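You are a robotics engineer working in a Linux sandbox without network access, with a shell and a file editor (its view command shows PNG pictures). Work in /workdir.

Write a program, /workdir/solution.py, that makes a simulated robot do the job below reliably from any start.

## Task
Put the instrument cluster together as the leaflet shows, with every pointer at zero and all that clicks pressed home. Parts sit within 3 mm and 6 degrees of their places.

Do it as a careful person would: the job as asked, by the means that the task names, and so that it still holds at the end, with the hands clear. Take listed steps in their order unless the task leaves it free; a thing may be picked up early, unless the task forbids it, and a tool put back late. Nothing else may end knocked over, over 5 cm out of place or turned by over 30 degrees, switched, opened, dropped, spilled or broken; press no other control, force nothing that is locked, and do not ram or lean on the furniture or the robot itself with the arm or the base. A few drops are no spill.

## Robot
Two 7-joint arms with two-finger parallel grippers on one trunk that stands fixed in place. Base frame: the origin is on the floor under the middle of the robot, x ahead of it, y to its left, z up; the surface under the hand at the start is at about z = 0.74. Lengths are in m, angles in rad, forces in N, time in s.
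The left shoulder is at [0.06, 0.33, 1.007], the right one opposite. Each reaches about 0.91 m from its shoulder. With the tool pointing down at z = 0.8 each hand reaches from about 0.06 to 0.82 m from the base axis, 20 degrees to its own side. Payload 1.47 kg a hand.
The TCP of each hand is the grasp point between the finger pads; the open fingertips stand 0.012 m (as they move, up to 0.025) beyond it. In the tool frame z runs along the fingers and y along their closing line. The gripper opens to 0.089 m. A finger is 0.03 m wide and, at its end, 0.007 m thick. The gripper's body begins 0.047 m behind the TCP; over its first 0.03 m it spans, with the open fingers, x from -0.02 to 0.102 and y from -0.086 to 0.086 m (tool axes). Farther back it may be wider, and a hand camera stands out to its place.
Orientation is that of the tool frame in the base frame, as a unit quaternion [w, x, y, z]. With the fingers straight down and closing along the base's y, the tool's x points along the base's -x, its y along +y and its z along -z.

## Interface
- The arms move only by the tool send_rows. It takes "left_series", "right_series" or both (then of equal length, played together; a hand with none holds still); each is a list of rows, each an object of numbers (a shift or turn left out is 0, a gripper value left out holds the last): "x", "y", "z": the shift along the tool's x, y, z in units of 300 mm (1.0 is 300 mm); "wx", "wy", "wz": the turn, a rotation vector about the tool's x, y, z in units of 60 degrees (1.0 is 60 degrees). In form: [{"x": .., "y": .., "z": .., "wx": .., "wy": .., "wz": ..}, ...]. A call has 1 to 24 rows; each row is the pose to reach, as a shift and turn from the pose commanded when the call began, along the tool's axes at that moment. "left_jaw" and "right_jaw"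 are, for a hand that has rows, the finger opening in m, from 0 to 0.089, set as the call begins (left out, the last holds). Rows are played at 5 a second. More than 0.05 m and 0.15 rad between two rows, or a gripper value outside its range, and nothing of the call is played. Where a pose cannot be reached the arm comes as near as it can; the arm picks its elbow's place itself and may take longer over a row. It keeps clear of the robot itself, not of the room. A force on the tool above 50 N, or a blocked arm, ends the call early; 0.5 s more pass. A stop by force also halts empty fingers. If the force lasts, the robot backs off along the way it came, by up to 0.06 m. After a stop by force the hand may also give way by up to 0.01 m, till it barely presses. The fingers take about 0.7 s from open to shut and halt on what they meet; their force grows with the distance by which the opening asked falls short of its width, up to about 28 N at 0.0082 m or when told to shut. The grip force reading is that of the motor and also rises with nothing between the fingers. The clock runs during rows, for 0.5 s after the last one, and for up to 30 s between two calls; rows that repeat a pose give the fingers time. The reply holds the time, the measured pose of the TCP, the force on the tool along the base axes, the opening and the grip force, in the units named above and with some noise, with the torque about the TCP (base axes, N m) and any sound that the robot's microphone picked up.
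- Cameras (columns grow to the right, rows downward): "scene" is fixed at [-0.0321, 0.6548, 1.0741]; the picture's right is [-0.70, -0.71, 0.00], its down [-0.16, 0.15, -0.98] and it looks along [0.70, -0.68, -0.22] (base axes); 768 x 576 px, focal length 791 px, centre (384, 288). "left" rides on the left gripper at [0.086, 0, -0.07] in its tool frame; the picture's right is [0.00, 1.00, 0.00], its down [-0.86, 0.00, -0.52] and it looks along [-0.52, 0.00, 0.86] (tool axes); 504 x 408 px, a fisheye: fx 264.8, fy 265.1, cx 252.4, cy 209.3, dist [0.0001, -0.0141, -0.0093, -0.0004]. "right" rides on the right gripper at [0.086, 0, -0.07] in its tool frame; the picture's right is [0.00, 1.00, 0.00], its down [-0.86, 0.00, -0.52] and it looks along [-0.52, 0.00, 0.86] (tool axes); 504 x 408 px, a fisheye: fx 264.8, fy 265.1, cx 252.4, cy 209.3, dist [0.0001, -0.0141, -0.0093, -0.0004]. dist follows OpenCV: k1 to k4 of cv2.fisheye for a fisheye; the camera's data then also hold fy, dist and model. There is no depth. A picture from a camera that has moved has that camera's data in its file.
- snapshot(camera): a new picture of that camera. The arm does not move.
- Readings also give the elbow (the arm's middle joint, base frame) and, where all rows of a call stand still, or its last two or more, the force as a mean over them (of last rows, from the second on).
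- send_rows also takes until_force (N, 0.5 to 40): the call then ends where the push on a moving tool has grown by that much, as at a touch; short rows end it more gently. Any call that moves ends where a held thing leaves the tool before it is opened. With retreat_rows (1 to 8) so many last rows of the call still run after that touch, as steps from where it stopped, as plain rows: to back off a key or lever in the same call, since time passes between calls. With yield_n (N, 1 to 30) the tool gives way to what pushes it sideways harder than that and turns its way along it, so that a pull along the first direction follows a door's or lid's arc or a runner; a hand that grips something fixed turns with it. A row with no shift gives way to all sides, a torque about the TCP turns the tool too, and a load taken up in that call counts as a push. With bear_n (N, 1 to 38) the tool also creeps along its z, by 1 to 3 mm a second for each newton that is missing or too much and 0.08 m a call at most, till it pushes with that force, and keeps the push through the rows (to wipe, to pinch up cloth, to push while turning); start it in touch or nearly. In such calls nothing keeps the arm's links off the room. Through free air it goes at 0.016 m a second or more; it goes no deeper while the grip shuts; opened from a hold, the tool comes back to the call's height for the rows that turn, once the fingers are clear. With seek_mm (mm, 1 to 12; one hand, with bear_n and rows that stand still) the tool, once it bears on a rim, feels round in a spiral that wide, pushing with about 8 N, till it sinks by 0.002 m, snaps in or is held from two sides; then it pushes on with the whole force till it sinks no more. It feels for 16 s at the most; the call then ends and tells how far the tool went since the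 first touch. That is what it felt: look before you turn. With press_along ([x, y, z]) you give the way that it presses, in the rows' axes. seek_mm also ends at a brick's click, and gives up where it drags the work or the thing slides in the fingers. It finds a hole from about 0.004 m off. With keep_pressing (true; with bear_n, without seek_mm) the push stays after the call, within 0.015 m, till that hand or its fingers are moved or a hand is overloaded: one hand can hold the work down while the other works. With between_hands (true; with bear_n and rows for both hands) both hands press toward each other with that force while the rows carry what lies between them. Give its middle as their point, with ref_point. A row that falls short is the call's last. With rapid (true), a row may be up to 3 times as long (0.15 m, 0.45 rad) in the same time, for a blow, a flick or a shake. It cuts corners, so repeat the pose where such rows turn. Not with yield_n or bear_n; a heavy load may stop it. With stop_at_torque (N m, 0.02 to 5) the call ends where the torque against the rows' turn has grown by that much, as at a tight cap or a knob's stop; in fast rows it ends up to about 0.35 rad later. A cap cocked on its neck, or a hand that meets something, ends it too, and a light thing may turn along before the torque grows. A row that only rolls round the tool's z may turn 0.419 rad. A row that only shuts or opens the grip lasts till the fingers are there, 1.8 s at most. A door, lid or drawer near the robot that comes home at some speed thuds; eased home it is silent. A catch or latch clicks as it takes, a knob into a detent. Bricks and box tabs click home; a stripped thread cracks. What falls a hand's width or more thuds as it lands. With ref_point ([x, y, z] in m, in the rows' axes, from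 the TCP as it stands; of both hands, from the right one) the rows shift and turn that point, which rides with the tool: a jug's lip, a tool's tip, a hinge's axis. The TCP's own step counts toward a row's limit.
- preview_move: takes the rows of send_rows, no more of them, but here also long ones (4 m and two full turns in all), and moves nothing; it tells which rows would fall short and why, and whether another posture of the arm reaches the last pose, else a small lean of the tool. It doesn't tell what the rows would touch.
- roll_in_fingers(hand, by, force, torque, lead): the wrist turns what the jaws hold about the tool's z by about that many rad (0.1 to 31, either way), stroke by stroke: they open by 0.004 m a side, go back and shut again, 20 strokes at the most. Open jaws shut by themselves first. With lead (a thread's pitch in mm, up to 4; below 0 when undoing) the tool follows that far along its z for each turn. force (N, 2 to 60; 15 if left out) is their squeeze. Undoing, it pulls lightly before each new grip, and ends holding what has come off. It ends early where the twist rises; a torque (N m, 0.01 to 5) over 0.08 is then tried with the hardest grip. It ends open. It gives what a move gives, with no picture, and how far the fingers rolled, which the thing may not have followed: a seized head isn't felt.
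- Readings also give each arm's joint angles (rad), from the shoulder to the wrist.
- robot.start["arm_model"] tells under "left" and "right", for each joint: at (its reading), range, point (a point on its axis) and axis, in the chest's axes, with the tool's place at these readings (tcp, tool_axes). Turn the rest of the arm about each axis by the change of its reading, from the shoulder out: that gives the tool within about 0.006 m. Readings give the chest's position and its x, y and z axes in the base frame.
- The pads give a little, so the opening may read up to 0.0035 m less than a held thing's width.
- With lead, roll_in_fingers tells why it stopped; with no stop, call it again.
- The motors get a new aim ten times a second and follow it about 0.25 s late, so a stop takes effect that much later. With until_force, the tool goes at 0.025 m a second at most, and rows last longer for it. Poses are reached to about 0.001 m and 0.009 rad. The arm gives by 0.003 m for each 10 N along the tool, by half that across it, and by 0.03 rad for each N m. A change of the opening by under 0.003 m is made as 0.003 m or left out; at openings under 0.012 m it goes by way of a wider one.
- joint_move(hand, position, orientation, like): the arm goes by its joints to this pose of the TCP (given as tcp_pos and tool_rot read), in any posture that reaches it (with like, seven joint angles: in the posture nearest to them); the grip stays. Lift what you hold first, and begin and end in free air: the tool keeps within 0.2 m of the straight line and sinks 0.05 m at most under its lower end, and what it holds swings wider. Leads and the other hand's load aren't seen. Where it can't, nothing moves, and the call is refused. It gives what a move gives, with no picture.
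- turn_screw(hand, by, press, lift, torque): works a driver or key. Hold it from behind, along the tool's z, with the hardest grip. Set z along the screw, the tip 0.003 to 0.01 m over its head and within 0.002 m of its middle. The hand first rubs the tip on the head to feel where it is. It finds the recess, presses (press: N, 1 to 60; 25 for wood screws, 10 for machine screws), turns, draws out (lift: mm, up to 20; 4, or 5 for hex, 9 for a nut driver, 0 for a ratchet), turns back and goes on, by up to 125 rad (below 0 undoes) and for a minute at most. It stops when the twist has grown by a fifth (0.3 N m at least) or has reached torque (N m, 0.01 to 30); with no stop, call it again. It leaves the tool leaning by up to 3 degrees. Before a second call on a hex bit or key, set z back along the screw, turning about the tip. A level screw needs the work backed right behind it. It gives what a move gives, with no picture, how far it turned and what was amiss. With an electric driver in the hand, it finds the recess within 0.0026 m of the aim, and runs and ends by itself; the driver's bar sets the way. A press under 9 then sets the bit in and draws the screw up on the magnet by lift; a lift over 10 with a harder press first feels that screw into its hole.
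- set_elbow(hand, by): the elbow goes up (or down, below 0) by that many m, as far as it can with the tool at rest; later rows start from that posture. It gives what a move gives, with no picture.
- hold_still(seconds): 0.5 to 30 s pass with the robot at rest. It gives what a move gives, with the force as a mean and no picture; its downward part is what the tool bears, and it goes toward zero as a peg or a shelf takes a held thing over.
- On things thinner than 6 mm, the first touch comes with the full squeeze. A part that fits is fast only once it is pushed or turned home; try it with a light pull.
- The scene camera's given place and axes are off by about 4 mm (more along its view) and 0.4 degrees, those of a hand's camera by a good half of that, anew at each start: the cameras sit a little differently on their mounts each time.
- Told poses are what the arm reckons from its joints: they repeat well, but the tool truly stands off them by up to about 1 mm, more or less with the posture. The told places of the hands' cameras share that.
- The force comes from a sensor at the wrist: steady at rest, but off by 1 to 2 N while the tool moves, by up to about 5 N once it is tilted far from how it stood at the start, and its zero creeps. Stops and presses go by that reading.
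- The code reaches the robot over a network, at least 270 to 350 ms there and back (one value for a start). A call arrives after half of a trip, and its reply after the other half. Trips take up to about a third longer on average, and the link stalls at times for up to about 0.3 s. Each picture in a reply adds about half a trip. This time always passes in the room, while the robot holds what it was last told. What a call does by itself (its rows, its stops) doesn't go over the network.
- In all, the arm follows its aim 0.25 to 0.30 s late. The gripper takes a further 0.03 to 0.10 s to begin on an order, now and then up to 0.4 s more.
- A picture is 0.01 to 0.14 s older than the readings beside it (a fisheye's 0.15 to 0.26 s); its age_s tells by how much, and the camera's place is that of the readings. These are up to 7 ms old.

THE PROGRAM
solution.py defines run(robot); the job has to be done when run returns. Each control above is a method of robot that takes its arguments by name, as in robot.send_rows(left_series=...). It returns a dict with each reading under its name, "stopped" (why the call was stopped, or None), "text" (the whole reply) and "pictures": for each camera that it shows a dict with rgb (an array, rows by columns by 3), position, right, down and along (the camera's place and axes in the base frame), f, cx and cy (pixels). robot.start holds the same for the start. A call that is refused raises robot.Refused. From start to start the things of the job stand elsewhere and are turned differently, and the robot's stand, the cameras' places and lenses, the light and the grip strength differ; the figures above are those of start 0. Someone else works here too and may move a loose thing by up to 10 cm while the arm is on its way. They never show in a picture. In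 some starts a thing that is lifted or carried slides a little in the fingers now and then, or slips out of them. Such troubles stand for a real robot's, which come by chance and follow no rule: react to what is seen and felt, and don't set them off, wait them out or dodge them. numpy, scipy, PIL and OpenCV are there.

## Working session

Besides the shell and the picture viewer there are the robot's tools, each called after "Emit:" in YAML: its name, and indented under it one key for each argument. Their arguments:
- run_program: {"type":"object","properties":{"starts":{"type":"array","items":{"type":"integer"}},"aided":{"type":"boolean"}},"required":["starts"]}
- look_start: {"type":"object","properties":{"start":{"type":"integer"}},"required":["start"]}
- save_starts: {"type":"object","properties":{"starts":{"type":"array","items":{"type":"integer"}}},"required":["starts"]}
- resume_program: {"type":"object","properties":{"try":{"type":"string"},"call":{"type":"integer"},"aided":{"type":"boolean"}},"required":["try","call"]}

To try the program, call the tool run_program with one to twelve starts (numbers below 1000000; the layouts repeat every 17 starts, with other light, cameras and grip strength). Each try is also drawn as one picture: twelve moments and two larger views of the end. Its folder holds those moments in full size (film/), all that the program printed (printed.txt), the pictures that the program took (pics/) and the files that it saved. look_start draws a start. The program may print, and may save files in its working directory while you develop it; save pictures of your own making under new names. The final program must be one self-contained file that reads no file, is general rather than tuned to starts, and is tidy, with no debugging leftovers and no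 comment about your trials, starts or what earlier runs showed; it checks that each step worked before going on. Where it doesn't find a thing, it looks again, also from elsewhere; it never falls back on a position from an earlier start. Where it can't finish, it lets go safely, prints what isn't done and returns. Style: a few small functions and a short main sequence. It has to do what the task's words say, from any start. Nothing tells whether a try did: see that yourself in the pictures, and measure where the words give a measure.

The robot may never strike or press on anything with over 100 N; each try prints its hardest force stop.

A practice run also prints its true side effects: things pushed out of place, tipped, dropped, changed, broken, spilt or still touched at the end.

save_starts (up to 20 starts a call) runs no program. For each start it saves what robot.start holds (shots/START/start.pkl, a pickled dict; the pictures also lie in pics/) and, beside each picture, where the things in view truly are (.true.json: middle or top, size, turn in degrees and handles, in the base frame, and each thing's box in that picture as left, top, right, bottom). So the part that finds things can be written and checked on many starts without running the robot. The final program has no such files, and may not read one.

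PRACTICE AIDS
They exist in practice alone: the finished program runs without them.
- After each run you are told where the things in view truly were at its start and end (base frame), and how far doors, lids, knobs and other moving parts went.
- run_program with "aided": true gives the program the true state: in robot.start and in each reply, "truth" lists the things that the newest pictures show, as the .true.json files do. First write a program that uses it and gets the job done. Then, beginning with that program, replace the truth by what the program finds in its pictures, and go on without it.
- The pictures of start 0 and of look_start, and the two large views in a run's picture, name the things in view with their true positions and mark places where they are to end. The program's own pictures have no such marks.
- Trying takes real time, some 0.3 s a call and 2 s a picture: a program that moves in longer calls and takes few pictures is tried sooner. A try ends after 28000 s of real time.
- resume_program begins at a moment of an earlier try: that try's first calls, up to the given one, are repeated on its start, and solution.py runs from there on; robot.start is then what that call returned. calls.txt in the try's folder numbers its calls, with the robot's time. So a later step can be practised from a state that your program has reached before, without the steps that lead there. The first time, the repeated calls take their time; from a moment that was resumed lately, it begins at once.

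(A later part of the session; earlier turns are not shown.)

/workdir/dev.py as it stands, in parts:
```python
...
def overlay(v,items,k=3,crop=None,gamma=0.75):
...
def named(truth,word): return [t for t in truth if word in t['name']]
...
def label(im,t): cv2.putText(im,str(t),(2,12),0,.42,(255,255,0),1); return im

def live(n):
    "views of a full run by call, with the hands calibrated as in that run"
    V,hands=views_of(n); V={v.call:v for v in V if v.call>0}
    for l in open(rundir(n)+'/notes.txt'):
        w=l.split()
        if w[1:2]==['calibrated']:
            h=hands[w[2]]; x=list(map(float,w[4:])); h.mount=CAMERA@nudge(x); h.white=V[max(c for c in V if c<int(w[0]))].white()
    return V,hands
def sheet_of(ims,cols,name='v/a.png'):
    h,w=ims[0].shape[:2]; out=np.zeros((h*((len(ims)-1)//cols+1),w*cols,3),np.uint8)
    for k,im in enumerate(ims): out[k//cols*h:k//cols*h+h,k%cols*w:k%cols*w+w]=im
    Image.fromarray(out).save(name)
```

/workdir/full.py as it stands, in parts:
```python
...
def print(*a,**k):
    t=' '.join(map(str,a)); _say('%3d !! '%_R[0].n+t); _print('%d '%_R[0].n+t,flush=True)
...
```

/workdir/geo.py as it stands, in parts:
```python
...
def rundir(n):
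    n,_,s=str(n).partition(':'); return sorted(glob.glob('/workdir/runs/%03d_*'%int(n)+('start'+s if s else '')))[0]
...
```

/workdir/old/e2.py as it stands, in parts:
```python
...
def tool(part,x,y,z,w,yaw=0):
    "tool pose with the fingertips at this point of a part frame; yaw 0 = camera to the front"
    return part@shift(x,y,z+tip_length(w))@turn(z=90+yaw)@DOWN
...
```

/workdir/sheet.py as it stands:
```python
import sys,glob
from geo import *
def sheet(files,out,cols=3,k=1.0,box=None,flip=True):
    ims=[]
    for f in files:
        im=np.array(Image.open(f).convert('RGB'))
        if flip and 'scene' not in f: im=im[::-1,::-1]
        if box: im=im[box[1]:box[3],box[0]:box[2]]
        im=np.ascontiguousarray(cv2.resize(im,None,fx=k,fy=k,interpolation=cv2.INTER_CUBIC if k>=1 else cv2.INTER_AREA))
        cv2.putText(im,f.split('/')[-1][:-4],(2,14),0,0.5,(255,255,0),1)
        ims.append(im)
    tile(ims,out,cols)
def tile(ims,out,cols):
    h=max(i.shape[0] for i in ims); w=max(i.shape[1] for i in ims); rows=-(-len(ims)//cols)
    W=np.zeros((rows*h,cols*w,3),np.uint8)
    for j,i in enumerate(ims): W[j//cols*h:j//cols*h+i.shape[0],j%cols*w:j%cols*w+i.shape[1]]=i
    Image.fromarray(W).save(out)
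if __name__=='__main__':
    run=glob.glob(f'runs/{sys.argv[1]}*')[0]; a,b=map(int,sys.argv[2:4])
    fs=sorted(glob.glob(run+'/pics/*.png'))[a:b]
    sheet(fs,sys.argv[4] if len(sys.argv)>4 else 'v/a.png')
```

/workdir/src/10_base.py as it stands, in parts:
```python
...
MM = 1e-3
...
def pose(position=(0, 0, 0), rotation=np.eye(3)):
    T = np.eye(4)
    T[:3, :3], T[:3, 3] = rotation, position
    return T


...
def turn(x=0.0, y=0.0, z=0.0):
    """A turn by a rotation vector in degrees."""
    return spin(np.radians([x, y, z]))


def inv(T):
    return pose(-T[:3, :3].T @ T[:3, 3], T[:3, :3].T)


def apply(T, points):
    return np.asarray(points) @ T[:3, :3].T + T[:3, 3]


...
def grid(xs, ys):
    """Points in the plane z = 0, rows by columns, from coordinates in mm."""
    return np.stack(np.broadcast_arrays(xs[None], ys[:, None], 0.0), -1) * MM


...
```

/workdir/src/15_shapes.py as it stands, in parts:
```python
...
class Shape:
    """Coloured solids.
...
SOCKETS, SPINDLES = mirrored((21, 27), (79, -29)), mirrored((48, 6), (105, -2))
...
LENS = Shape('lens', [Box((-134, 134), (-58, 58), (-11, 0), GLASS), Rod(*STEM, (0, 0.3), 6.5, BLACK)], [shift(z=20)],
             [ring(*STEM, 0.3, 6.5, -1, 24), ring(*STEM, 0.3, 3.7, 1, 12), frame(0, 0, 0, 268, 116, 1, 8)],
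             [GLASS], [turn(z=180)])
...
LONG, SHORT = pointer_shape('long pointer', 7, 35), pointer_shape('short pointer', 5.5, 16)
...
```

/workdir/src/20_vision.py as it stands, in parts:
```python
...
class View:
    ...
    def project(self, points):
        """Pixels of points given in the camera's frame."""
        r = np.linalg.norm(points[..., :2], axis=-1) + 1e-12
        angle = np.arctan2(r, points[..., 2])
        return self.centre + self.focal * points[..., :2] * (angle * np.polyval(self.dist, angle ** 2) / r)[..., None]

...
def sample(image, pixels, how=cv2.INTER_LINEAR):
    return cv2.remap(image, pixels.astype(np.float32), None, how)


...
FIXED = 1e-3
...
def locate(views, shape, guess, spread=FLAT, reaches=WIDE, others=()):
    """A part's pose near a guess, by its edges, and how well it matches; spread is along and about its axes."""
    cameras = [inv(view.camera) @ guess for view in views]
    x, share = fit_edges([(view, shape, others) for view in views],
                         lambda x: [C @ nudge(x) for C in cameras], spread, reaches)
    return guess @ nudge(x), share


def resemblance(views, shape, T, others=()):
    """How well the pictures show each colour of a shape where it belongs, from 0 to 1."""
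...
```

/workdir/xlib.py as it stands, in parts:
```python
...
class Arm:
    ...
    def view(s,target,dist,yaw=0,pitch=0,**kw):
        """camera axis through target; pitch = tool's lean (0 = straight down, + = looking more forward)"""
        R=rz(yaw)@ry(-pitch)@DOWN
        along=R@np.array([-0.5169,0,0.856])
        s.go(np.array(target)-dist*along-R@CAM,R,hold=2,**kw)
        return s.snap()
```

```bash
cd /workdir && cat src/60_steps.py; cat devlog.py; cat dev.py; cat nt.sh calls.py lp.py
```

```text
# ---------------------------------------------------------------- the steps

def sight_kit(bench, hand, places):
    """Looks from these places till the housing and the circuit board are seen; returns them and the picture."""
    for x, y, z in places:
        bench.use(hand).go(hand.lookout(x, y, z), jaw=89)
        view = hand.look()
        hand.white = view.white()
        if hand.white is not None:
            calibrate(hand, [view], [])
            parts = [part for shape in (HOUSING, CIRCUIT) for part in bench.search([view], shape)[:1]]
            if len(parts) == 2:
                return parts, view
    raise Trouble('the housing and the circuit board are not to be seen')


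def get_ready(bench):
    """Finds the housing and the circuit board, and with them how each camera sits on its hand."""
    (housing, _), _ = sight_kit(bench, bench.left, [(x, y, 1.04) for x in (0.62, 0.52, 0.72) for y in (0, 0.15, -0.1)])
    x, y, _ = housing.middle
    for hand in bench.hands:
        (housing, circuit), view = sight_kit(bench, hand, [(x + 0.1, y + j, 0.99) for j in (0, 0.04, -0.04)])
        hand.go(hand_at((x + 0.057, y + 0.02 * hand.arm.sense, 0.9), 70 * hand.arm.sense))
        share = calibrate(hand, [view, hand.look()], [housing, circuit])
        note('calibrated', hand.side, share, inv(CAMERA) @ hand.mount)
        if share < 0.6:
            raise Trouble('the cameras could not be checked')
        hand.level = housing.pose[2, 3] - 30 * MM
    housing.pose = housing.pose @ turn(z=180 * (housing.pose[0, 1] < 0))
    bench.fixed, bench.level = [housing, Part(BOARD, housing.pose)], bench.right.level
    bench.survey(thorough=False)


def lay_in(bench, shape, plans_for, height, rim):
    """Lays a big part on its place, height mm over the housing's rim, and checks how it lies."""
    part, housing = find(bench, shape), bench.fitted(HOUSING)[0]
    home = housing.pose @ shift(z=height)
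    plan = bench.best(part, plans_for(bench, part), home) or plans_for(bench, part)[0]
    home = remeasure(bench, bench.look_around(plan.hand, home @ plan.grip), housing) @ shift(z=height)
    hand, _ = pick(bench, part, plans_for, home)
    hand.move(hand.raised(hand.aim))
    for over in (48, rim + 8):
        hand.measure_load(hand.look(), SLIDE)
        hand.go(home @ shift(z=over) @ hand.grip)
    hand.measure_load(hand.look(), SLIDE)
    feel_in(hand, home, rim, 2, 0.9)
    hand.release(60, 8)
    part.pose, share = locate([hand.look()], shape, home, (2, 2, 2, 1, 1, 1), WIDE, bench.fixed[:1] * (shape is not HOOD))
    note('lies', shape.name, share, inv(home) @ part.pose)
    if share < 0.4 or apart(home, part.pose)[0] > 2.5 or apart(home, part.pose)[1] > 1.2:
        raise Trouble(f'the {shape.name} does not lie right')
    part.pose = level(part.pose)
    bench.fix(part)


def circuit_grips(bench, part):
    return [plan for x, y in SPINDLES[:2]
            for plan in grips(bench.hands[::-1], 29, shift(x, y, 5), 3.8, (90, 270), (0, -8, 8, -14, 14), play=12)]


def fit_circuit(bench):
    lay_in(bench, CIRCUIT, circuit_grips, -20.5, 22.1)


def plug_in(bench, shape, plans_for, place, yaws, top):
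    """Puts a lamp or the display into the circuit board and clicks it home."""
    circuit = bench.fitted(CIRCUIT)[0]
    hand = take_upright(bench, shape, plans_for, circuit.pose @ shift(*place))
    part = hand.load
    part.pose = circuit.pose @ shift(*place)
    plan = bench.best(part, [Plan(hand, turn(z=yaw) @ hand.grip, 0, hand.width + 8, 0) for yaw in yaws])
    if plan is None:
        raise Trouble(f'there is no way in for the {shape.name}')
    hand.grip, snaps = plan.grip, hand.snaps
    hand.go(circuit.pose @ shift(*place, 42) @ hand.grip)
    view = hand.look()
    hand.measure_load(view, (0.5, 0.1, 0.5, FIXED, shape.tips, FIXED))
    home = remeasure(bench, [view], circuit, hidden_by=[part]) @ shift(*place)
    sound(hand, home, 4.5, view)
    feel_in(hand, home, 4.5, 3)
    hand.press(19)
    note('pressed', shape.name, hand.snaps - snaps, inv(home) @ part.pose)
    hand.release(25)
    part.pose = home
    click_home(hand, apply(home, (0, 0, top * MM)), 7, snaps + 1)
    bench.fix(part)


def fit_display(bench):
    plug_in(bench, DISPLAY, display_grips, SLOT, [0], 15)


def fit_lamp(bench):
    plug_in(bench, LAMP, lamp_grips, SOCKETS[len(bench.fitted(LAMP))], range(0, 360, 10), 9)


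def fit_dial(bench):
    lay_in(bench, DIAL, dial_grips, -1.3, 33)


def pointer_grips(bench, part):
    return grips([bench.left], part.shape.solids[0].r / MM * 2, shift(z=-4), 3, (0, 180), (0, -8, 8))


def fit_pointer(bench):
    """Sets a pointer on its spindle at zero, checks the needle, and clicks it home from above."""
    count, dial = len(bench.fitted(LONG) + bench.fitted(SHORT)), bench.fitted(DIAL)[0]
    part, spindle = find(bench, LONG if count < 2 else SHORT), shift(*SPINDLES[count], 6.8) @ turn(z=ZERO)
    hand, plan = pick(bench, part, pointer_grips, dial.pose @ spindle)
    snaps = hand.snaps
    hand.go(dial.pose @ spindle @ shift(z=40) @ hand.grip)
    view = hand.look()
    hand.measure_load(view, (1.5, 0.3, 0.5, FIXED, FIXED, 1.5))
    tip = remeasure(bench, [view], dial, [part]) @ spindle
    home = locate([view], TIP, tip, (0.3, 0.3, FIXED, FIXED, FIXED, FIXED), NARROW)[0] @ shift(z=4.5)
    note('spindle', '', 0, inv(tip) @ home)
    sound(hand, home, 5.5, view)
    feel_in(hand, home, 5.5, 4)
    for _ in range(4):
        hand.release(22)
        part.pose, share = locate([hand.look()], part.shape, home @ shift(z=1), (1, 1, 0.5, FIXED, FIXED, 8))
        note('needle', part.shape.name, share, inv(home) @ part.pose)
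        if abs(heading(inv(home) @ part.pose)) < 2.5 or hand.snaps > snaps:
            break
        hand.lower(part.pose @ plan.grip, 8, force=4)
        hand.take(part, plan.grip, plan.width)
        hand.move(hand.aim @ turn(z=heading(inv(home) @ part.pose)))
    else:
        raise Trouble('the pointer does not stay at zero')
    click_home(hand, home[:3, 3], 0, snaps + 1)
    hand.move(hand.aim, jaw=30)
    part.pose, share = locate([hand.look()], part.shape, home, (1, 1, 0.5, FIXED, FIXED, 8))
    note('needle', part.shape.name, share, inv(home) @ part.pose)
    bench.fix(part)


def hood_grips(bench, part):
    """The hood is the same both ways round; it is taken by the wall that is to be in front."""
    part.pose = part.pose @ turn(z=180 * (part.pose[0, 1] < 0))
    return [plan for x in (0, -25, 25) for plan in
            grips(bench.hands[::-1], 7, shift(x, -51.5, -6), 6, (0, 180), (0, -10, 10), cost=abs(x) / 5, play=14)]


def fit_hood(bench):
    lay_in(bench, HOOD, hood_grips, 18.2, 6)


def button_grips(bench, part):
    return grips(bench.hands, 11, shift(z=-5), 3, range(0, 360, 20), (0, -12, -24), (0, -8, 8))


def fit_button(bench):
    part, dial = find(bench, BUTTON), bench.fitted(DIAL)[0]
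    hand, _ = pick(bench, part, button_grips)
    part.pose = dial.pose @ shift(*STEM, 36.3)
    plan = bench.best(part, [Plan(hand, turn(z=yaw) @ hand.grip, 0, 20, abs(yaw) / 90) for yaw in range(-180, 180, 20)])
    if plan is None:
        raise Trouble('the stem is out of reach')
    hand.grip, snaps = plan.grip, hand.snaps
    hand.go(part.pose @ shift(z=35) @ hand.grip)
    view = hand.look()
    hand.measure_load(view, (1.5, 0.3, 0.5, FIXED, FIXED, FIXED))
    home = remeasure(bench, [view], dial, [part]) @ shift(*STEM, 36.3)
    feel_in(hand, home, 8, 4)
    if hand.snaps == snaps:
        hand.press(15)
    hand.release(25)
    click_home(hand, home[:3, 3], 0, snaps + 1)
    bench.fix(part)


def let_go(bench):
    """Lays down what the hands hold, and parks them; what is loose has to be looked for anew."""
    for action in (lambda hand: hand.move(hand.raised(hand.aim)),
                   lambda hand: hand.load and set_down(bench, bench.use(hand)), bench.use):
        for hand in bench.hands:
            try:
                action(hand)
            except (Trouble, hand.robot.Refused) as trouble:
                print(trouble)
    bench.loose = []


ATTEMPTS = 4
STEPS = [('camera check', get_ready), ('circuit board', fit_circuit), ('display', fit_display),
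         *[('lamp', fit_lamp)] * 4, ('dial plate', fit_dial), *[('pointer', fit_pointer)] * 4,
         ('hood', fit_hood), ('lens', lay_lens), ('catches of the lens', click_lens), ('button', fit_button)]


def run(robot):
    bench = Bench(robot)
    for number, (name, step) in enumerate(STEPS):
        for _ in range(ATTEMPTS):
            try:
                step(bench)
                break
            except (Trouble, robot.Refused) as trouble:
                print(f'{name}: {trouble}')
                let_go(bench)
        else:
            print('Not done:', ', '.join(name for name, _ in STEPS[number:]))
            return
    let_go(bench)
    print('The cluster is put together.')


import pickle as _pk, glob as _glob, os as _os
from PIL import Image as _Image
np.set_printoptions(suppress=True,precision=3,linewidth=200)
def show(T): return np.r_[T[:3,3]*1e3,heading(T),np.degrees(np.arccos(np.clip(T[2,2],-1,1)))].round(2)
def off(A,B):
    D=inv(A)@B; return np.r_[D[:3,3]*1e3,np.degrees(rotvec(D))].round(2)
def at(x,y,z,yaw=-90): return pose((x,y,z))@turn(z=yaw)
class Logged:
    """development only: records every call and reply; replays an earlier log up to a call"""
    def __init__(s,robot,replay=None):
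        s._r=robot; s.Refused=robot.Refused; s.n=0; s.f=open('log.pkl','wb'); s.old=[]; _os.makedirs('lp',exist_ok=True)
        if replay:
            s.dir=sorted(_glob.glob('/workdir/runs/'+(replay[0] if isinstance(replay[0],str) else '%03d_*'%replay[0])))[0]; f=open(s.dir+'/log.pkl','rb')
            s.old=[_pk.load(f) for k in range(replay[1]+1)]
            s.start=s._old('start',{})
        else:
            s.start=robot.start; s._put('start',{},robot.start)
    def _old(s,name,kw):
        n,was,kw0,d=s.old[s.n]
        assert was==name,(n,was,name)
        _pk.dump((n,was,kw0,d),s.f); s.f.flush()
        if 'refused' in d: raise s.Refused(d['refused'])
        d=dict(d); d['pictures']={c:dict(p,rgb=np.array(_Image.open(_glob.glob('/workdir/runs/*/lp/'+p['key'])[0]).convert('RGB'))) for c,p in d['pictures'].items()}
        return d
    def _put(s,name,kw,r):
        d={k:v for k,v in r.items() if k!='pictures'}; d['pictures']={}
        for c,p in (r.get('pictures') or {}).items():
            key='%03d_%s_%s.png'%(s.n,c,_os.urandom(3).hex()); cv2.imwrite('lp/'+key,p['rgb'][...,::-1],[cv2.IMWRITE_PNG_COMPRESSION,1])
            d['pictures'][c]=dict({a:b for a,b in p.items() if a!='rgb'},key=key)
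        _pk.dump((s.n,name,kw,d),s.f); s.f.flush()
    def __getattr__(s,name):
        fn=getattr(s._r,name)
        def call(**kw):
            s.n+=1
            if s.n<len(s.old): return s._old(name,kw)
            try: r=fn(**kw)
            except s.Refused as e:
                s._put(name,kw,{'refused':str(e)}); raise
            s._put(name,kw,r); return r
        return call
def told(h):
    import re
    t=[l for l in h.text.split('\n') if not re.match(r'(left_|right_|time_s|chest|.* joints allow)',l)]
    print('  ',h.robot.n,h.side,show(h.pose)[:3],'F',h.force,'w',round(h.width,1),' | '.join(t)[:400])
"""offline helpers: exec the sources, rebuild views from logs"""
import glob,sys,types
import numpy as np
from PIL import Image
import geo
from geo import loadlog,withrgb,rundir
from sheet import tile
np.set_printoptions(suppress=True,precision=3,linewidth=200)
for _f in sorted(glob.glob('/workdir/src/*.py')): exec(compile(open(_f).read(),_f,'exec'))
def note(*a): pass
class FakeHand:
    def __init__(s,side): s.side=side; s.mount=CAMERA; s.width=88.9; s.white=None
def toldpose(d,c):
    w,x,y,z=d[c+'_tool_rot']; return pose(d[c+'_tcp_pos'],Rotation.from_quat([x,y,z,w]).as_matrix())
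def views_of(n,hands=None):
    hands=hands or {c:FakeHand(c) for c in('left','right')}; out=[]
    for i,name,kw,d in loadlog(n):
        for c in hands:
            if c+'_grip_width' in d: hands[c].width=d[c+'_grip_width']*1e3; hands[c].pose=toldpose(d,c)
            if c in d['pictures'] and 'file' in d['pictures'][c]:
                v=View(withrgb(d['pictures'][c]),hands[c]); v.call=i; v.side=c; v.truth=d.get('truth'); out.append(v)
    return out,hands
def at(x,y,z,yaw=-90): return pose((x,y,z))@turn(z=yaw)
def show(T): return np.r_[T[:3,3]*1e3,heading(T),np.degrees(np.arccos(np.clip(T[2,2],-1,1)))].round(2)
def overlay(v,items,k=3,crop=None,gamma=0.75):
    im=cv2.resize((255*(v.rgb/255)**gamma).astype(np.uint8),None,fx=k,fy=k,interpolation=cv2.INTER_CUBIC); px=[]
    for j,(shape,T) in enumerate(items):
        C=inv(v.camera)@T; E=shape.edges(inv(C)[:3,3]); P=apply(C,E[:,:3]); ok=v.shows(P)
        for u,o in zip(v.project(P),ok):
            cv2.circle(im,(int((u[0]+.5)*k),int((u[1]+.5)*k)),1,[(255,0,0),(255,255,0),(0,255,255),(255,0,255)][j%4] if o else (90,90,255),-1)
        px.append(v.project(P).mean(0))
    if crop:
        im=np.pad(im,((crop,crop),(crop,crop),(0,0))); c=np.clip((px[0]*k).astype(int),0,[504*k,408*k])+crop; im=im[c[1]-crop//2:c[1]+crop//2,c[0]-crop//2:c[0]+crop//2]
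    return np.ascontiguousarray(im[::-1,::-1])
import pickle
def survey(n):
    d=glob.glob('/workdir/runs/01[67]_start%d'%n)[0]; f=open(d+'/log.pkl','rb'); hands={c:FakeHand(c) for c in('left','right')}; V=[]; truth={}
    while True:
        try: i,name,kw,r=pickle.load(f)
        except EOFError: break
        for t in r.get('truth') or []: truth[(t['name'],tuple(t['centre']))]=t
        for c in hands:
            if c+'_grip_width' in r: hands[c].pose=toldpose(r,c)
            if c in r['pictures']:
                p=dict(r['pictures'][c]); p['rgb']=np.array(Image.open(d+'/lp/'+p['key']).convert('RGB')); v=View(p,hands[c]); v.call=i; v.side=c; V.append(v)
    return V,hands,list(truth.values())
def named(truth,word): return [t for t in truth if word in t['name']]
def zoomed(v,P,size=40,px=200):
    g=(np.arange(px)+.5)*size/px-size/2
    W=np.array(P)+np.stack(np.broadcast_arrays(-g[:,None],-g[None,:],0),-1)*MM
    return np.clip(sample(v.rgb,v.project(apply(inv(v.camera),W)),cv2.INTER_CUBIC),0,255).astype(np.uint8)
def best_view(V,P):
    def cost(v):
        c=apply(inv(v.camera),np.array([P])); return np.linalg.norm(c)/max(unit(c)[0,2],.1)+(0 if v.shows(c)[0] else 9)
    return min(V,key=cost)

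def off(A,B):
    D=inv(A)@B; return np.r_[D[:3,3]*1e3,np.degrees(rotvec(D))].round(2)
def truepose(t,shape):
    return pose(t['centre'])@turn(z=t['yaw'])@pose(-shape.middle)
def _ready(n):
    "survey views of a layout with calibrated, white balanced hands"
    V,hands,T=survey(n); V=[v for v in V if v.call>0]; H=truepose(named(T,'housing')[0],HOUSING)
    for c,h in hands.items():
        W=[v for v in V if v.side==c]; h.white=W[-2].white(); P=[Part(HOUSING,H),Part(CIRCUIT,H@shift(0,150,-16.4))]; h.share=calibrate(h,W[-2:],P); h.housing=P[0].pose; h.circuit=P[1].pose
    return V,hands,T,H

def ready(n):
    import os
    V,hands,T=survey(n); V=[v for v in V if v.call>0]; T=[t for t in T if 'yaw' in t]; H=truepose(named(T,'housing')[0],HOUSING); f='/workdir/v/cal%d.pkl'%n
    if not os.path.exists(f):
        _,h2,_,_=_ready(n); pickle.dump({c:h.__dict__ for c,h in h2.items()},open(f,'wb'))
    for c,d in pickle.load(open(f,'rb')).items(): hands[c].__dict__.update(d)
    return V,hands,T,H
def patchview(v,shape,T,size=None,px=240,extra=()):
    "a zoomed view with the outline of the painted shape"
    c=apply(inv(v.camera)@T,shape.middle); half=size or shape.radius/MM+6
    across=unit(np.cross((0,1,0),c)); F=pose(c,np.transpose([-across,-np.cross(unit(c),across),unit(c)])); st=np.linspace(-half,half,px); P=apply(F,grid(st,st))
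    im=np.clip(255*(np.maximum(sample(v.rgb,v.project(P),cv2.INTER_CUBIC),0)/255)**.8,0,255).astype(np.uint8)
    for k,(sh,W) in enumerate([(shape,T),*extra]):
        I=inv(W)@v.camera; d,paint=sh.cast(I[:3,3],unit(P)@I[:3,:3].T)
        e=(paint!=np.roll(paint,1,0))|(paint!=np.roll(paint,1,1)); im[e]=[(255,0,0),(255,255,0),(0,255,255)][k%3]
    return im
def label(im,t): cv2.putText(im,str(t),(2,12),0,.42,(255,255,0),1); return im

def live(n):
    "views of a full run by call, with the hands calibrated as in that run"
    V,hands=views_of(n); V={v.call:v for v in V if v.call>0}
    for l in open(rundir(n)+'/notes.txt'):
        w=l.split()
        if w[1:2]==['calibrated']:
            h=hands[w[2]]; x=list(map(float,w[4:])); h.mount=CAMERA@nudge(x); h.white=V[max(c for c in V if c<int(w[0]))].white()
    return V,hands
def sheet_of(ims,cols,name='v/a.png'):
    h,w=ims[0].shape[:2]; out=np.zeros((h*((len(ims)-1)//cols+1),w*cols,3),np.uint8)
    for k,im in enumerate(ims): out[k//cols*h:k//cols*h+h,k%cols*w:k%cols*w+w]=im
    Image.fromarray(out).save(name)
#!/bin/bash
# nt.sh RUN START FROM TO : notes between calls, without survey finds
awk -v a=$3 -v b=$4 '{c=($1=="==")?c:$1+0} c>=a && c<=b' /workdir/runs/$(printf %03d $1)_start$2/notes.txt | grep -v ' found ' | grep '^[ =0-9][ =0-9]' | grep -v '^  [ A-Za-z~]' | cut -c1-${5:-80}
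"""calls.py RUN[:start] a b : short list of logged calls"""
import sys,re
from dev import *
import geo
a,b=int(sys.argv[2]),int(sys.argv[3]); last={}
for i,name,kw,d in loadlog(sys.argv[1]):
    if not a<=i<=b: continue
    sides=[c for c in('left','right') if c+'_series' in kw or kw.get('hand')==c]
    s='%d %s'%(i,name[:5])
    if 'refused' in d: print(s,d['refused'][:200]); continue
    for c in sides:
        s+=' %s n%d %s w%.1f F%s'%(c[0],len(kw.get(c+'_series',[])),(np.array(d[c+'_tcp_pos'])*1e3).round(1).tolist(),d[c+'_grip_width']*1e3,np.round(d[c+'_ft_force'],1).tolist())
    s+=' '+' '.join('%s=%s'%(k.replace('until_force','uf').replace('left_','').replace('right_',''),round(v,4) if isinstance(v,float) else v) for k,v in kw.items() if not k.endswith('series') and k not in('hand','position','orientation','like'))
    print(s,'t%.0f'%d.get('time_s',0),(d.get('stopped') or '')[:50],d.get('heard') or '','REACH' if 'out of reach' in d.get('text','') else '')
"""lp.py RUN call,call,... [k] [x0 y0 x1 y1]: sheet of logged pictures (turned 180)"""
import sys,glob
from sheet import sheet
from geo import rundir
r=rundir(sys.argv[1]); fs=sorted((f for f in glob.glob(r+'/lp/*.png') if 'scene' not in f),key=lambda f:int(f.split('/')[-1].split('_')[0]))
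if '-' in sys.argv[2]:
    a,b=map(int,sys.argv[2].split('-')); fs=[f for f in fs if a<=int(f.split('/')[-1].split('_')[0])<=b]
else: fs=[f for c in sys.argv[2].split(',') for f in fs if int(f.split('/')[-1].split('_')[0])==int(c)]
k=float(sys.argv[3]) if len(sys.argv)>3 else 1; box=list(map(int,sys.argv[4:8])) or None
w=(box[2]-box[0] if box else 504)*k
sheet(fs,'v/a.png',cols=max(1,min(len(fs),int(1560//w))),k=k,box=box); print([f.split('/')[-1][:9] for f in fs])
```

```bash
cd /workdir && ./nt.sh 24 7 0 2000 110 | tail -n +1 | head -150
```

```text
== camera check (call 0, cpu 1)
  9 calibrated left 0.97 1.4 0.8 3.6 -0.1 0.1 -0.1
 14 calibrated right 0.91 2.4 -3.5 -2.5 0.1 -0.2 -0.1
== circuit board (call 29, cpu 77)
 29 plan right 1.25 608.2 -32 786.2 -179.8 179.6
 35 remeasure housing 0.85 0.1 0 -0.3 0 0 0.1
 35 plan right 1.25 608.2 -32 786.2 -179.8 179.6
 39 inspect circuit board 0.84 603.6 -80.8 759.9 -90 0.1
 39 plan right 1.25 609.5 -32.8 786.8 -180 179.9
 41 still circuit board 0.74 0.2 0.4 0.3 0 0 0
 48 in hand circuit board 0.81 0.7 -0.1 0.3 -0.2 -0.3 -0.3
 50 in hand circuit board 0.80 -0.1 0 0 -0.1 0 0
 52 in hand circuit board 0.83 0.1 0 0 0 0 0
 55 over  -0.13 -0.4 0.4 -0.1 -0.1 0 0.1
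 58 lies circuit board 0.98 -0.4 0.7 0 0.3 0.1 0.1
== dial plate (call 58, cpu 78)
 58 plan left 1.25 672.2 292.8 789 -69.8 177.6
 65 remeasure housing 0.80 -0.4 -1.3 -0.8 0 0 0.2
 65 plan left 1.25 672.2 292.8 789 -69.8 177.6
 69 inspect dial plate 0.94 683.6 259.2 761.2 20.3 2.6
 69 plan left 1.25 672.4 293.1 789.3 -69.8 177.4
 71 still dial plate 0.92 0.2 0.1 0.3 0 0 0
 78 in hand dial plate 0.94 0.2 -0.2 0.2 -0.3 0.1 -0.2
 80 in hand dial plate 0.94 -0.1 0 0.1 0 0.1 0
 82 in hand dial plate 0.97 0 0 0 0 0 0
 85 over  0.01 0.2 -0.3 0.1 -0.2 0.2 0
 88 lies dial plate 0.88 0 -0.1 0.1 -0.2 0 -0.1
== pointer (call 88, cpu 80)
 88 plan left 1.25 452.2 227.5 782.1 -45.7 180
 92 inspect long pointer 0.80 451.5 228.4 762.9 134.6 0
 92 plan left 1.25 451.5 228.4 781.9 -45.4 180
 94 still long pointer 0.71 -1.3 -0.1 0 0 0 0
101 in hand long pointer 0.64 -0.6 0.1 -0.1 0 0 -0.8
101 remeasure dial plate 0.94 -0.2 -1 -0.1 0 0 -0.2
101 spindle  0.00 0.1 0 4.5 0 0 0
104 touch long pointer -0.97 454.6 -33.9 812.3 -45.9 179.7
107 over  1.30 0.1 0.1 1.3 0.2 0.2 -0.1
110 needle long pointer 0.77 -0.2 0.2 0.8 0 0 -0.3
114 top  1.07 457.4 -31.5 811.6 -45.8 179.8
119 needle long pointer 0.72 -0.5 -0.5 -0.1 0 0 0.2
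== pointer (call 119, cpu 81)
119 plan left 1.25 451.9 120.5 782.1 -44.6 180
123 inspect long pointer 0.83 451.4 120.5 762.5 134.8 0
123 plan left 1.25 451.4 120.5 781.4 -45.2 180
125 still long pointer 0.73 -1 -0.2 -0.1 0 0 0.6
132 in hand long pointer 0.61 -1.3 0 0 0 0 0.3
132 remeasure dial plate 0.80 0.8 0.2 0.1 0 0 0.1
132 spindle  0.00 -0.2 -0.1 4.5 0 0 0
135 touch long pointer 0.28 456.1 -132.7 810.7 -44.7 179.9
138 over  3.20 -0.3 -0.2 3.2 0.1 0 -0.1
141 needle long pointer 0.50 0.1 -0.7 0.8 0 0 -2.5
145 top  0.81 457.9 -128.5 811.7 -44.6 180
150 needle long pointer 0.53 0.1 -0.6 -0.1 0 0 -2.3
== pointer (call 150, cpu 82)
150 plan left 1.25 451.6 174.6 782.2 -45.4 180
154 inspect short pointer 0.80 451.8 174.6 762.4 135.8 0
154 plan left 1.25 451.9 174.6 781.8 -43.5 180
156 still short pointer 0.81 -1.3 0.1 -0.1 0 0 -0.3
163 in hand short pointer 0.49 -1.2 -0.3 -0.1 0 0 2.7
163 remeasure dial plate 0.93 -0.4 0.2 0.2 0 0 0
163 spindle  0.00 0.1 0 4.5 0 0 0
166 touch short pointer -0.77 448.4 21 811.9 -42.3 179.9
169 over  2.60 -0.4 -0.4 2.6 0.1 0 0
172 needle short pointer 0.69 0.1 0 0.9 0 0 -8.6
180 needle short pointer 0.67 -0.5 -0.5 0.7 0 0 -3.6
188 needle short pointer 0.65 -0.6 -0.7 0.8 0 0 -1.1
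192 top  0.87 449.7 24.9 811.9 -45 179.9
197 needle short pointer 0.76 -1 -0.8 -0.1 0 0 1.2
== pointer (call 197, cpu 83)
197 plan left 1.25 451.2 281.7 782.1 -47.9 180
201 inspect short pointer 0.84 451.6 282.3 762.3 134.3 0
201 plan left 1.25 451.6 282.2 781.8 -45.8 180
203 still short pointer 0.81 -1.1 0.2 0 0 0 1
210 in hand short pointer 0.55 -1 0 -0.1 0 0 0.6
210 remeasure dial plate 0.46 1.1 1.3 0.5 0 0 -0.3
210 spindle  0.00 0 0 4.5 0 0 0
213 touch short pointer 0.65 449.2 -189.5 810.6 -44.6 179.9
216 over  2.60 0.1 -0.1 2.6 -0.1 -0.3 0.1
219 needle short pointer 0.64 1.4 0 1.1 0 0 0.2
223 top  0.02 450.8 -186.2 812.5 -44.6 180
228 needle short pointer 0.74 0.7 -0.1 0.1 0 0 1.3
== hood (call 228, cpu 84)
228 plan right 1.25 372.2 -518.1 783.2 88 179.8
233 remeasure housing 0.92 0.5 0.9 1.7 0 0 -0.2
233 plan right 1.25 372.2 -518.1 783.2 88 179.8
237 inspect hood 0.84 423.2 -520.8 769.2 -92.1 0.4
237 plan right 1.25 371.7 -519 782.5 87.9 179.6
239 still hood 0.79 -1.2 0.1 0.4 0 0 0.1
246 in hand hood 0.99 0.1 0 0 0.2 -0.3 0
248 in hand hood 0.84 -0.1 0.1 -0.6 0.3 0 -0.1
250 in hand hood 1.00 0.1 0 -0.1 0 0 0.1
253 over  -1.05 0 0.4 -1.1 0 0 0
256 lies hood 0.99 -0.1 0.9 -1.3 0.4 0.1 0.1
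== lens (call 256, cpu 85)
261 remeasure hood 0.99 -0.9 -2.8 -1.1 0 0 0.1
266 remeasure hood 1.00 0.8 1.8 0.9 0 0 0
270 inspect lens 0.56 592.4 -404.4 766.2 -80.7 0
274 still lens 0.17 0 0 0 0 0 0
274 !! lens: the lens has been moved
== lens (call 277, cpu 86)
296 remeasure hood 0.69 -0.6 -1.5 -1.1 0 0 -0.3
301 remeasure hood 0.99 0.5 1.6 1.1 0 0 0.2
305 inspect lens 0.58 592.3 -404.1 766.7 -80.6 0
309 still lens 0.17 0 0 0 0 0 0
309 !! lens: the lens has been moved
312 !! Not done: lens, catches of the lens, button
312 !! cpu 119
```

```bash
cd /workdir && ./nt.sh 24 14 0 2000 110 | head -120
```

```text
== camera check (call 0, cpu 1)
  9 calibrated left 0.97 0.1 -1.7 -1.5 -0.1 0 0
 14 calibrated right 0.98 -0.4 0.5 5.4 -0.3 0.1 -0.1
== circuit board (call 29, cpu 75)
 29 plan right 6.45 763.1 -76.9 790.1 180 166.2
 35 remeasure housing 0.71 -0.7 0.9 -0.1 0 0 0
 35 plan right 6.45 763.1 -76.9 790.1 180 166.2
 39 inspect circuit board 0.85 753.1 -29.4 761.8 -90.1 0.1
 39 plan right 6.45 763.1 -77.4 791.7 179.9 165.9
 41 still circuit board 0.78 -0.1 0.1 -0.2 0 0 0
 48 in hand circuit board 0.84 0 -0.1 0.2 -0.1 -0.1 0
 50 in hand circuit board 0.90 0 0 0.1 0 0 0
 52 in hand circuit board 0.94 0 0 0 0 0 0
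 55 over  22.44 0 -5.9 21.7 -0.1 0 0
 56 in hand circuit board 0.92 -0.2 0 0.1 0 0.4 0
 59 over  21.81 -0.6 -4.9 21.4 0 0.1 0
 60 in hand circuit board 0.92 -0.3 0.1 0 0 0.4 0
 63 over  21.99 0 -5.5 21.3 0.1 0.1 0
 64 in hand circuit board 0.67 0.1 -0.2 -0.7 0.2 0.7 0.3
 67 over  22.60 -0.1 -5.7 21.9 -0.1 0 0.1
 68 in hand circuit board 0.80 -0.6 0.2 0.8 -0.3 0.4 -0.3
 71 over  21.65 0.2 -5.6 21.1 0 0.2 0
 72 in hand circuit board 0.72 -0.4 0 0.2 0 0.3 -0.1
 75 over  21.79 0 -5.8 20.6 0.4 -0.4 0.1
 76 in hand circuit board 0.88 -1 -0.1 0.8 0 3.7 0.1
 79 over  22.75 0.1 -8.1 21.3 0 0 0.1
 80 in hand circuit board 0.59 -0.9 0.2 -0.1 0.1 0.6 0
 83 over  22.24 0.4 -8.2 20.7 -0.1 0 0.1
 84 in hand circuit board 0.85 -0.2 -0.2 0.6 -0.1 2.1 0
 87 over  22.01 0 -9 19.9 0.1 -0.2 0
 88 in hand circuit board 0.81 -1.3 0 0.6 0 3.3 0
 91 over  19.18 0.3 -8.7 17 0.2 0 0
 92 in hand circuit board 0.24 0.9 0.9 -1.7 0.7 1.4 0.5
 95 over  18.53 0.3 -7.2 17.3 0 0.3 -0.3
 96 in hand circuit board 0.28 0.4 -0.6 -1.2 0.2 -3.5 -0.4
 99 over  15.77 0 -5.9 14.9 0.3 0.4 0
100 in hand circuit board 0.17 -0.2 -0.1 0.8 -0.2 -0.2 -0.3
103 over  13.58 -0.2 -4.2 13.4 0.2 0.6 -0.1
104 in hand circuit board 0.18 0.3 -1.7 0 -0.4 -1.3 -0.4
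107 over  13.56 1.3 -4.3 12.9 -0.2 0 -0.3
108 in hand circuit board 0.22 1.6 0.6 -1.1 -1 2.8 -0.5
109 over  17.20 0.5 -9.2 14.9 -0.8 -0.2 0.2
110 in hand circuit board 0.17 0.4 0.4 0 0.1 0.7 0
113 over  16.31 0.4 -6.8 14.9 -0.1 -0.1 0.1
114 in hand circuit board 0.26 -0.5 1.5 0.9 -0.2 2.4 -1.4
117 over  12.57 -0.5 -7 10.6 0.1 0 0.2
118 in hand circuit board 0.20 0.6 -0.3 -0.9 -0.3 0.1 -0.4
121 over  13.47 0.1 -6.7 11.8 -0.1 0 0
122 in hand circuit board 0.26 0.3 -0.6 0.4 -0.4 1.1 0.1
125 over  15.50 -0.3 -7.6 13.4 0.1 0 -0.1
126 in hand circuit board 0.28 0.6 0.2 -0.2 -0.9 0.8 -0.5
127 over  17.89 -0.8 -9.4 15.9 -0.4 0.4 0.3
128 in hand circuit board 0.24 0.1 0.1 -0.3 -0.2 0 -0.2
131 over  15.49 -0.5 -9.2 13.3 -0.1 0.4 0.9
132 in hand circuit board 0.32 -0.1 0.2 0.1 0.4 0.3 0.5
135 over  12.29 -0.8 -6.6 10.4 0 0.3 -0.4
136 in hand circuit board 0.27 -0.4 -0.3 0.4 -0.3 1.1 -0.6
139 over  8.92 -1.3 -4.5 7.7 -0.1 0.1 -0.3
140 in hand circuit board 0.21 0.3 -0.4 -2.1 0.6 0.6 -0.3
142 over  11.34 -0.2 -6.8 8.9 -0.4 -0.4 -0.1
143 in hand circuit board 0.22 -0.5 0 0.2 0 1.5 0.1
143 !! circuit board: the circuit board did not go in
== circuit board (call 151, cpu 79)
166 plan right 6.45 772.2 -77.8 790.5 -179.3 165.9
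172 remeasure housing 0.72 -0.5 0.5 0.4 0 0 0
172 plan right 6.45 772.2 -77.8 790.5 -179.3 165.9
176 inspect circuit board 0.84 761.7 -29.8 761.7 -89.2 0.2
176 plan right 6.45 772.5 -77.8 791.4 -179.3 166
178 still circuit board 0.81 0.3 -0.1 0 0 0 0.1
185 in hand circuit board 0.84 0.2 0 0 0.1 -0.2 -0.1
187 in hand circuit board 0.89 0 -0.1 0.1 0 0 0
189 in hand circuit board 0.92 0 0 0 0 0 0
192 over  20.73 0.1 -4.9 19.9 0 -0.3 -0.1
193 in hand circuit board 0.47 -0.3 -0.1 -0.8 0.1 0.7 0.2
196 over  17.04 0.1 -4.7 16.4 0 0.1 0
197 in hand circuit board 0.53 -2 0.3 1.1 0.2 7.3 -0.1
200 over  14.28 0.7 -4.8 13.4 0.2 0.1 -0.1
201 in hand circuit board 0.22 0.9 1.2 -1.1 0.7 1.5 0.2
204 over  9.60 0.8 -3.7 9.1 0 0.4 -0.3
205 in hand circuit board 0.22 -0.9 -0.2 0.6 -0.4 1.8 -0.5
206 over  14.06 0 -4.6 13.4 -0.1 -0.2 0.3
207 in hand circuit board 0.70 -4.1 -1.1 3.5 -0.2 5.6 0.3
208 over  11.46 0.9 -1.8 13.9 -3.7 0.3 0.1
209 in hand circuit board 0.73 -0.1 0 0.1 0 0 0
210 over  12.08 1.1 -2 14.1 -2.4 0.3 0.2
211 in hand circuit board 0.71 0.1 0 0 0 -0.2 0
212 over  13.47 1.3 -1.7 15.4 -0.9 0.5 -0.1
213 in hand circuit board 0.71 0.2 0.1 -0.2 0 -0.4 -0.1
214 over  13.91 1 -1.9 15.2 -0.1 0.2 0.1
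215 in hand circuit board 0.68 0.4 0 -0.1 0 -0.9 0
216 over  15.00 1.7 -2.1 15.8 0.7 0.1 0.1
217 in hand circuit board 0.72 0.7 0.1 -0.5 0 -2.5 0
218 over  16.82 2.2 -1.9 17.2 2.2 0.1 -0.1
219 in hand circuit board 0.71 0.7 -0.1 0 0 -1.4 -0.1
220 over  18.28 2 -2.1 18.5 3 0.2 0.1
221 in hand circuit board 0.75 1.5 0 -0.5 0 -3.7 0.1
222 over  22.76 2 -3.6 22.5 0.9 -0.2 0
223 in hand circuit board 0.53 1.4 -0.1 -0.4 -0.5 -7.1 -0.7
224 over  28.84 0.9 -3.5 28.9 0.6 0.2 0.2
225 in hand circuit board 0.28 2.7 1 0.1 0 -3.8 0.3
228 over  27.98 -0.7 -5.6 27.4 0.5 0.1 -0.1
229 in hand circuit board 0.32 1.9 0.1 -0.8 0.2 -3.9 0
232 over  9.88 -0.3 -0.9 10 -0.1 0.2 -0.2
233 in hand circuit board 0.92 4.9 -1.1 -1.7 -0.2 -11.9 -0.3
234 over  14.10 1.8 0.3 13.5 1.3 -0.4 0.1
235 in hand circuit board 0.94 0.4 0.1 -0.3 0.1 -0.1 0.1
236 over  15.82 0.3 0.1 15.8 0.6 0 -0.1
237 in hand circuit board 0.83 -0.3 -0.1 0.2 -0.1 0.2 -0.1
238 over  18.94 0.4 0.4 18.9 0 -0.1 0.1
239 in hand circuit board 0.89 0.1 0 -0.1 0.1 0.1 0.1
242 over  21.93 -1.3 2.3 22 -0.1 0.2 0
243 in hand circuit board 0.88 0 0 0 0 -0.2 -0.1
246 over  21.47 -0.5 2.6 21.5 0.1 0.2 0.1
247 in hand circuit board 0.89 0.3 0 -0.1 0 -0.7 0
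250 over  21.31 -0.6 3 21.3 0.1 0.2 0.2
251 in hand circuit board 0.87 0.4 -0.1 -0.2 0 -0.8 0
254 over  21.59 -0.3 3.6 21.4 0.2 0.1 0.3
255 in hand circuit board 0.89 0.4 0 -0.1 0 -0.9 0
258 over  21.74 -0.3 3.6 21.6 0 0.1 -0.3
259 in hand circuit board 0.90 0.3 0 -0.1 0 -0.7 0
```

```bash
cd /workdir && cat > t30.py <<'E'
from dev import *
V,hands=live('24:7')
ims=[]
for c in (110,119,141,150,172,188,197,219,228):
    v=V[c]; 
    P=named(v.truth,'pointer'); 
    t=min(P,key=lambda t:np.linalg.norm(np.array(t['centre'])-v.tool[:3,3]))
    print(c,t['name'],t['centre'],t['yaw'])
    im=(255*(v.rgb/255)**.8).astype(np.uint8)[150:408,130:380]
    ims.append(label(cv2.resize(im,None,fx=1.5,fy=1.5,interpolation=cv2.INTER_CUBIC),c))
sheet_of(ims[:8],4)
E
OMP_NUM_THREADS=1 python3 t30.py
```

```text
110 long orange pointer [0.451, -0.024, 0.784] -90.0
119 long orange pointer [0.451, -0.024, 0.783] -90.0
141 long orange pointer [0.452, -0.119, 0.784] -96.0
150 long orange pointer [0.452, -0.119, 0.783] -96.0
172 short orange pointer [0.449, 0.027, 0.784] -99.0
188 short orange pointer [0.449, 0.027, 0.784] -89.0
197 short orange pointer [0.449, 0.027, 0.783] -89.0
219 short orange pointer [0.449, -0.183, 0.784] -89.0
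228 short orange pointer [0.449, -0.183, 0.783] -89.0
```

View /workdir/v/a.png

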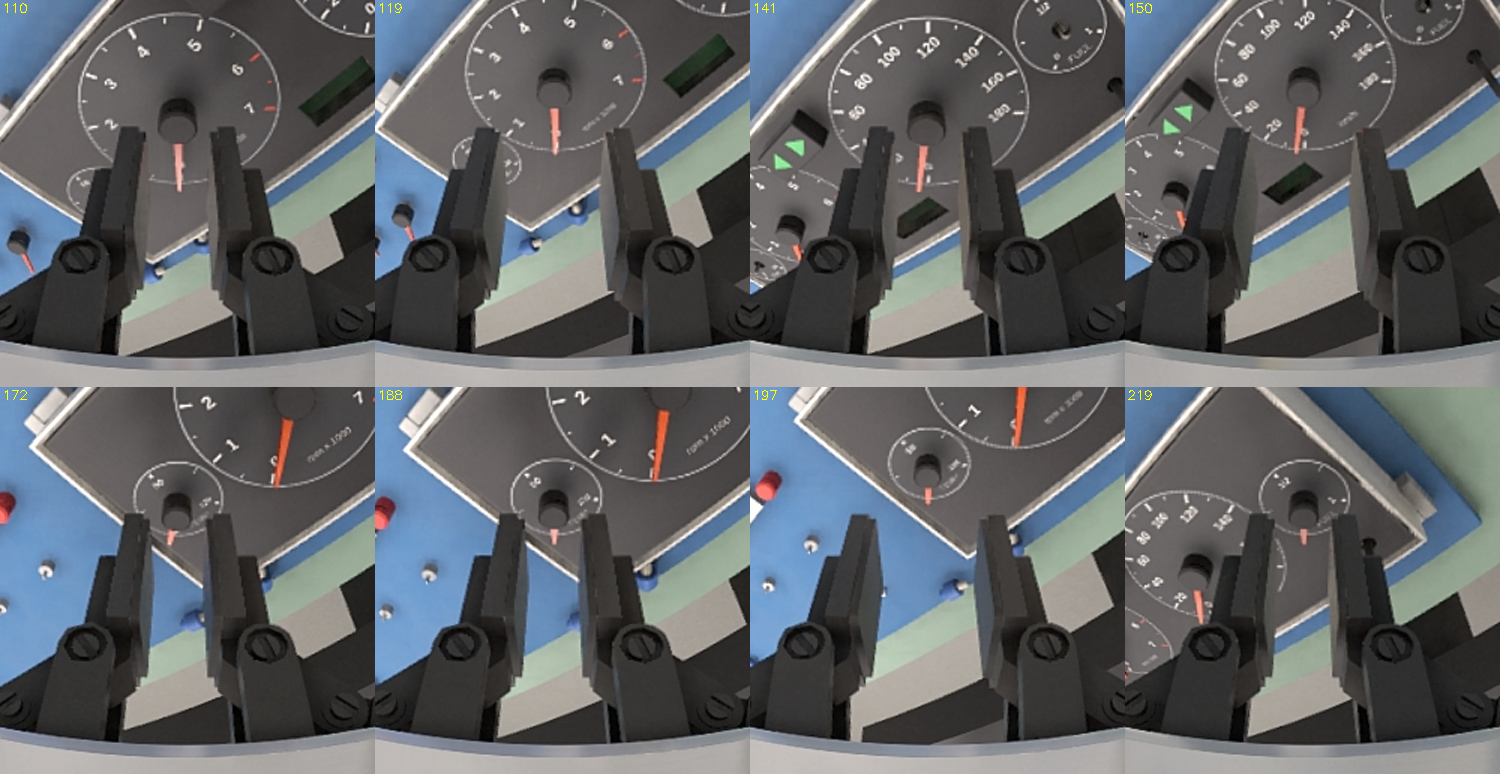

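```bash
cd /workdir && cat > t31.py <<'E'
from dev import *
def needle(view, shape, T):
    angles = np.arange(-40, 40.1, 0.5)
    radii = shape.solids[1].high[0] / MM * np.linspace(0.7, 0.95, 8)
    points = np.array([apply(T @ turn(z=angle), grid(radii, np.zeros(1))[0] - (0, 0, 5 * MM)) for angle in angles])
    red = sample(view.tint[...,0], view.project(apply(inv(view.camera), points))).mean(1)
    red-=np.median(red)
    return np.average(angles, weights=(red - red.max() / 2).clip(0)), red.max()
for run in ('24:7','24:0','24:3'):
    V,hands=live(run)
    for l in open(rundir(run)+'/notes.txt'):
        w=l.split()
        if w[1:2]==['needle']:
            v=V[int(w[0])]
            t=min(named(v.truth,'pointer'),key=lambda t:np.linalg.norm(np.array(t['centre'])-v.tool[:3,3]))
            shape=LONG if w[2]=='long' else SHORT
            T=pose(apply(v.tool,(0,0,0)))@turn(z=135)
            hub=Shape('hub',shape.solids[:1])
            # hub position from a coarse guess: under the fingers
            dial=named(v.truth,'dial')[0]
            D=pose(dial['centre'])@turn(z=dial['yaw'])
            k=np.argmin([np.linalg.norm((apply(D,np.array([*s,0])*MM)-t['centre'])[:2]) for s in SPINDLES])
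            G=pose((*apply(D,np.array([*SPINDLES[k],0])*MM)[:2],t['centre'][2]+.005))@turn(z=135)
            T,sh=locate([v],shape,G,(2,2,1,FIXED,FIXED,8))
            a,m=needle(v,shape,pose(T[:3,3])@turn(z=135))
            print(run,w[0],w[2],'edge',w[-1],w[4],'truth',t['yaw']+90,'colour %.1f %.2f'%(a,m))
E
OMP_NUM_THREADS=1 python3 t31.py
```

```text
24:7 110 long edge -0.3 0.77 truth 0.0 colour -0.4 0.23
24:7 119 long edge 0.2 0.72 truth 0.0 colour -0.7 0.31
24:7 141 long edge -2.5 0.50 truth -6.0 colour -5.4 0.41
24:7 150 long edge -2.3 0.53 truth -6.0 colour -6.0 0.46
24:7 172 short edge -8.6 0.69 truth -9.0 colour -9.3 0.31
24:7 180 short edge -3.6 0.67 truth -3.0 colour -3.0 0.31
24:7 188 short edge -1.1 0.65 truth 1.0 colour 0.3 0.27
24:7 197 short edge 1.2 0.76 truth 1.0 colour 0.5 0.41
24:7 219 short edge 0.2 0.64 truth 1.0 colour 0.7 0.31
24:7 228 short edge 1.3 0.74 truth 1.0 colour 1.0 0.44
24:0 114 long edge 0.1 0.75 truth 1.0 colour 0.5 0.55
24:0 123 long edge 0.6 0.81 truth 1.0 colour 1.0 0.57
24:0 145 long edge 0.3 0.76 truth 0.0 colour 0.4 0.60
24:0 154 long edge 0.1 0.78 truth 0.0 colour -0.1 0.53
24:0 176 short edge -0.1 0.67 truth 0.0 colour 0.2 0.55
24:0 185 short edge -0.7 0.81 truth 0.0 colour -1.2 0.58
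24:0 207 short edge -2.4 0.64 truth -4.0 colour -2.8 0.55
24:0 216 short edge -2.6 0.72 truth -4.0 colour -3.7 0.53
24:3 113 long edge -0.2 0.72 truth 0.0 colour 0.1 0.39
24:3 122 long edge -0.6 0.76 truth 0.0 colour -0.1 0.45
24:3 144 long edge -0.9 0.73 truth -1.0 colour -1.0 0.56
24:3 153 long edge -0.1 0.73 truth -1.0 colour -0.7 0.55
24:3 178 short edge -0.2 0.70 truth 1.0 colour 0.5 0.40
24:3 187 short edge -0.1 0.78 truth 0.0 colour 0.1 0.50
24:3 209 short edge 1 0.74 truth 1.0 colour 1.3 0.52
24:3 218 short edge 0.8 0.73 truth 1.0 colour 0.7 0.53
```

```bash
cd /workdir && cat > t32.py <<'E'
from dev import *
ims=[]
for run,cs in (('24:7',(268,270,274)),):
    V,hands=live(run)
    T=pose(np.array([592.4,-404.4,766.2])*MM)@turn(z=-80.7)
    for c in cs:
        v=V[c]; print(named(v.truth,'lens'))
        ims.append(label(overlay(v,[(LENS,T)],k=1),c))
        print(locate([v],LENS,T,(1,1,.2,FIXED,FIXED,2))[1],resemblance([v],LENS,T))
sheet_of(ims,3)
E
OMP_NUM_THREADS=1 python3 t32.py
```

```text
[{'name': 'clear cluster lens', 'centre': [0.593, -0.403, 0.763], 'size': [0.268, 0.116, 0.012], 'yaw': -81.0, 'tilt': 0, 'foot_top_z': [0.757, 0.768]}]
0.5846153846153846 0.5133702262814888
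[{'name': 'clear cluster lens', 'centre': [0.593, -0.403, 0.763], 'size': [0.268, 0.116, 0.012], 'yaw': -81.0, 'tilt': 0, 'foot_top_z': [0.757, 0.768]}]
0.652542372881356 0.5768180061913083
[{'name': 'clear cluster lens', 'centre': [0.593, -0.403, 0.763], 'size': [0.268, 0.116, 0.012], 'yaw': -81.0, 'tilt': 0, 'foot_top_z': [0.757, 0.768]}]
0.0 0.3305122932394465
```

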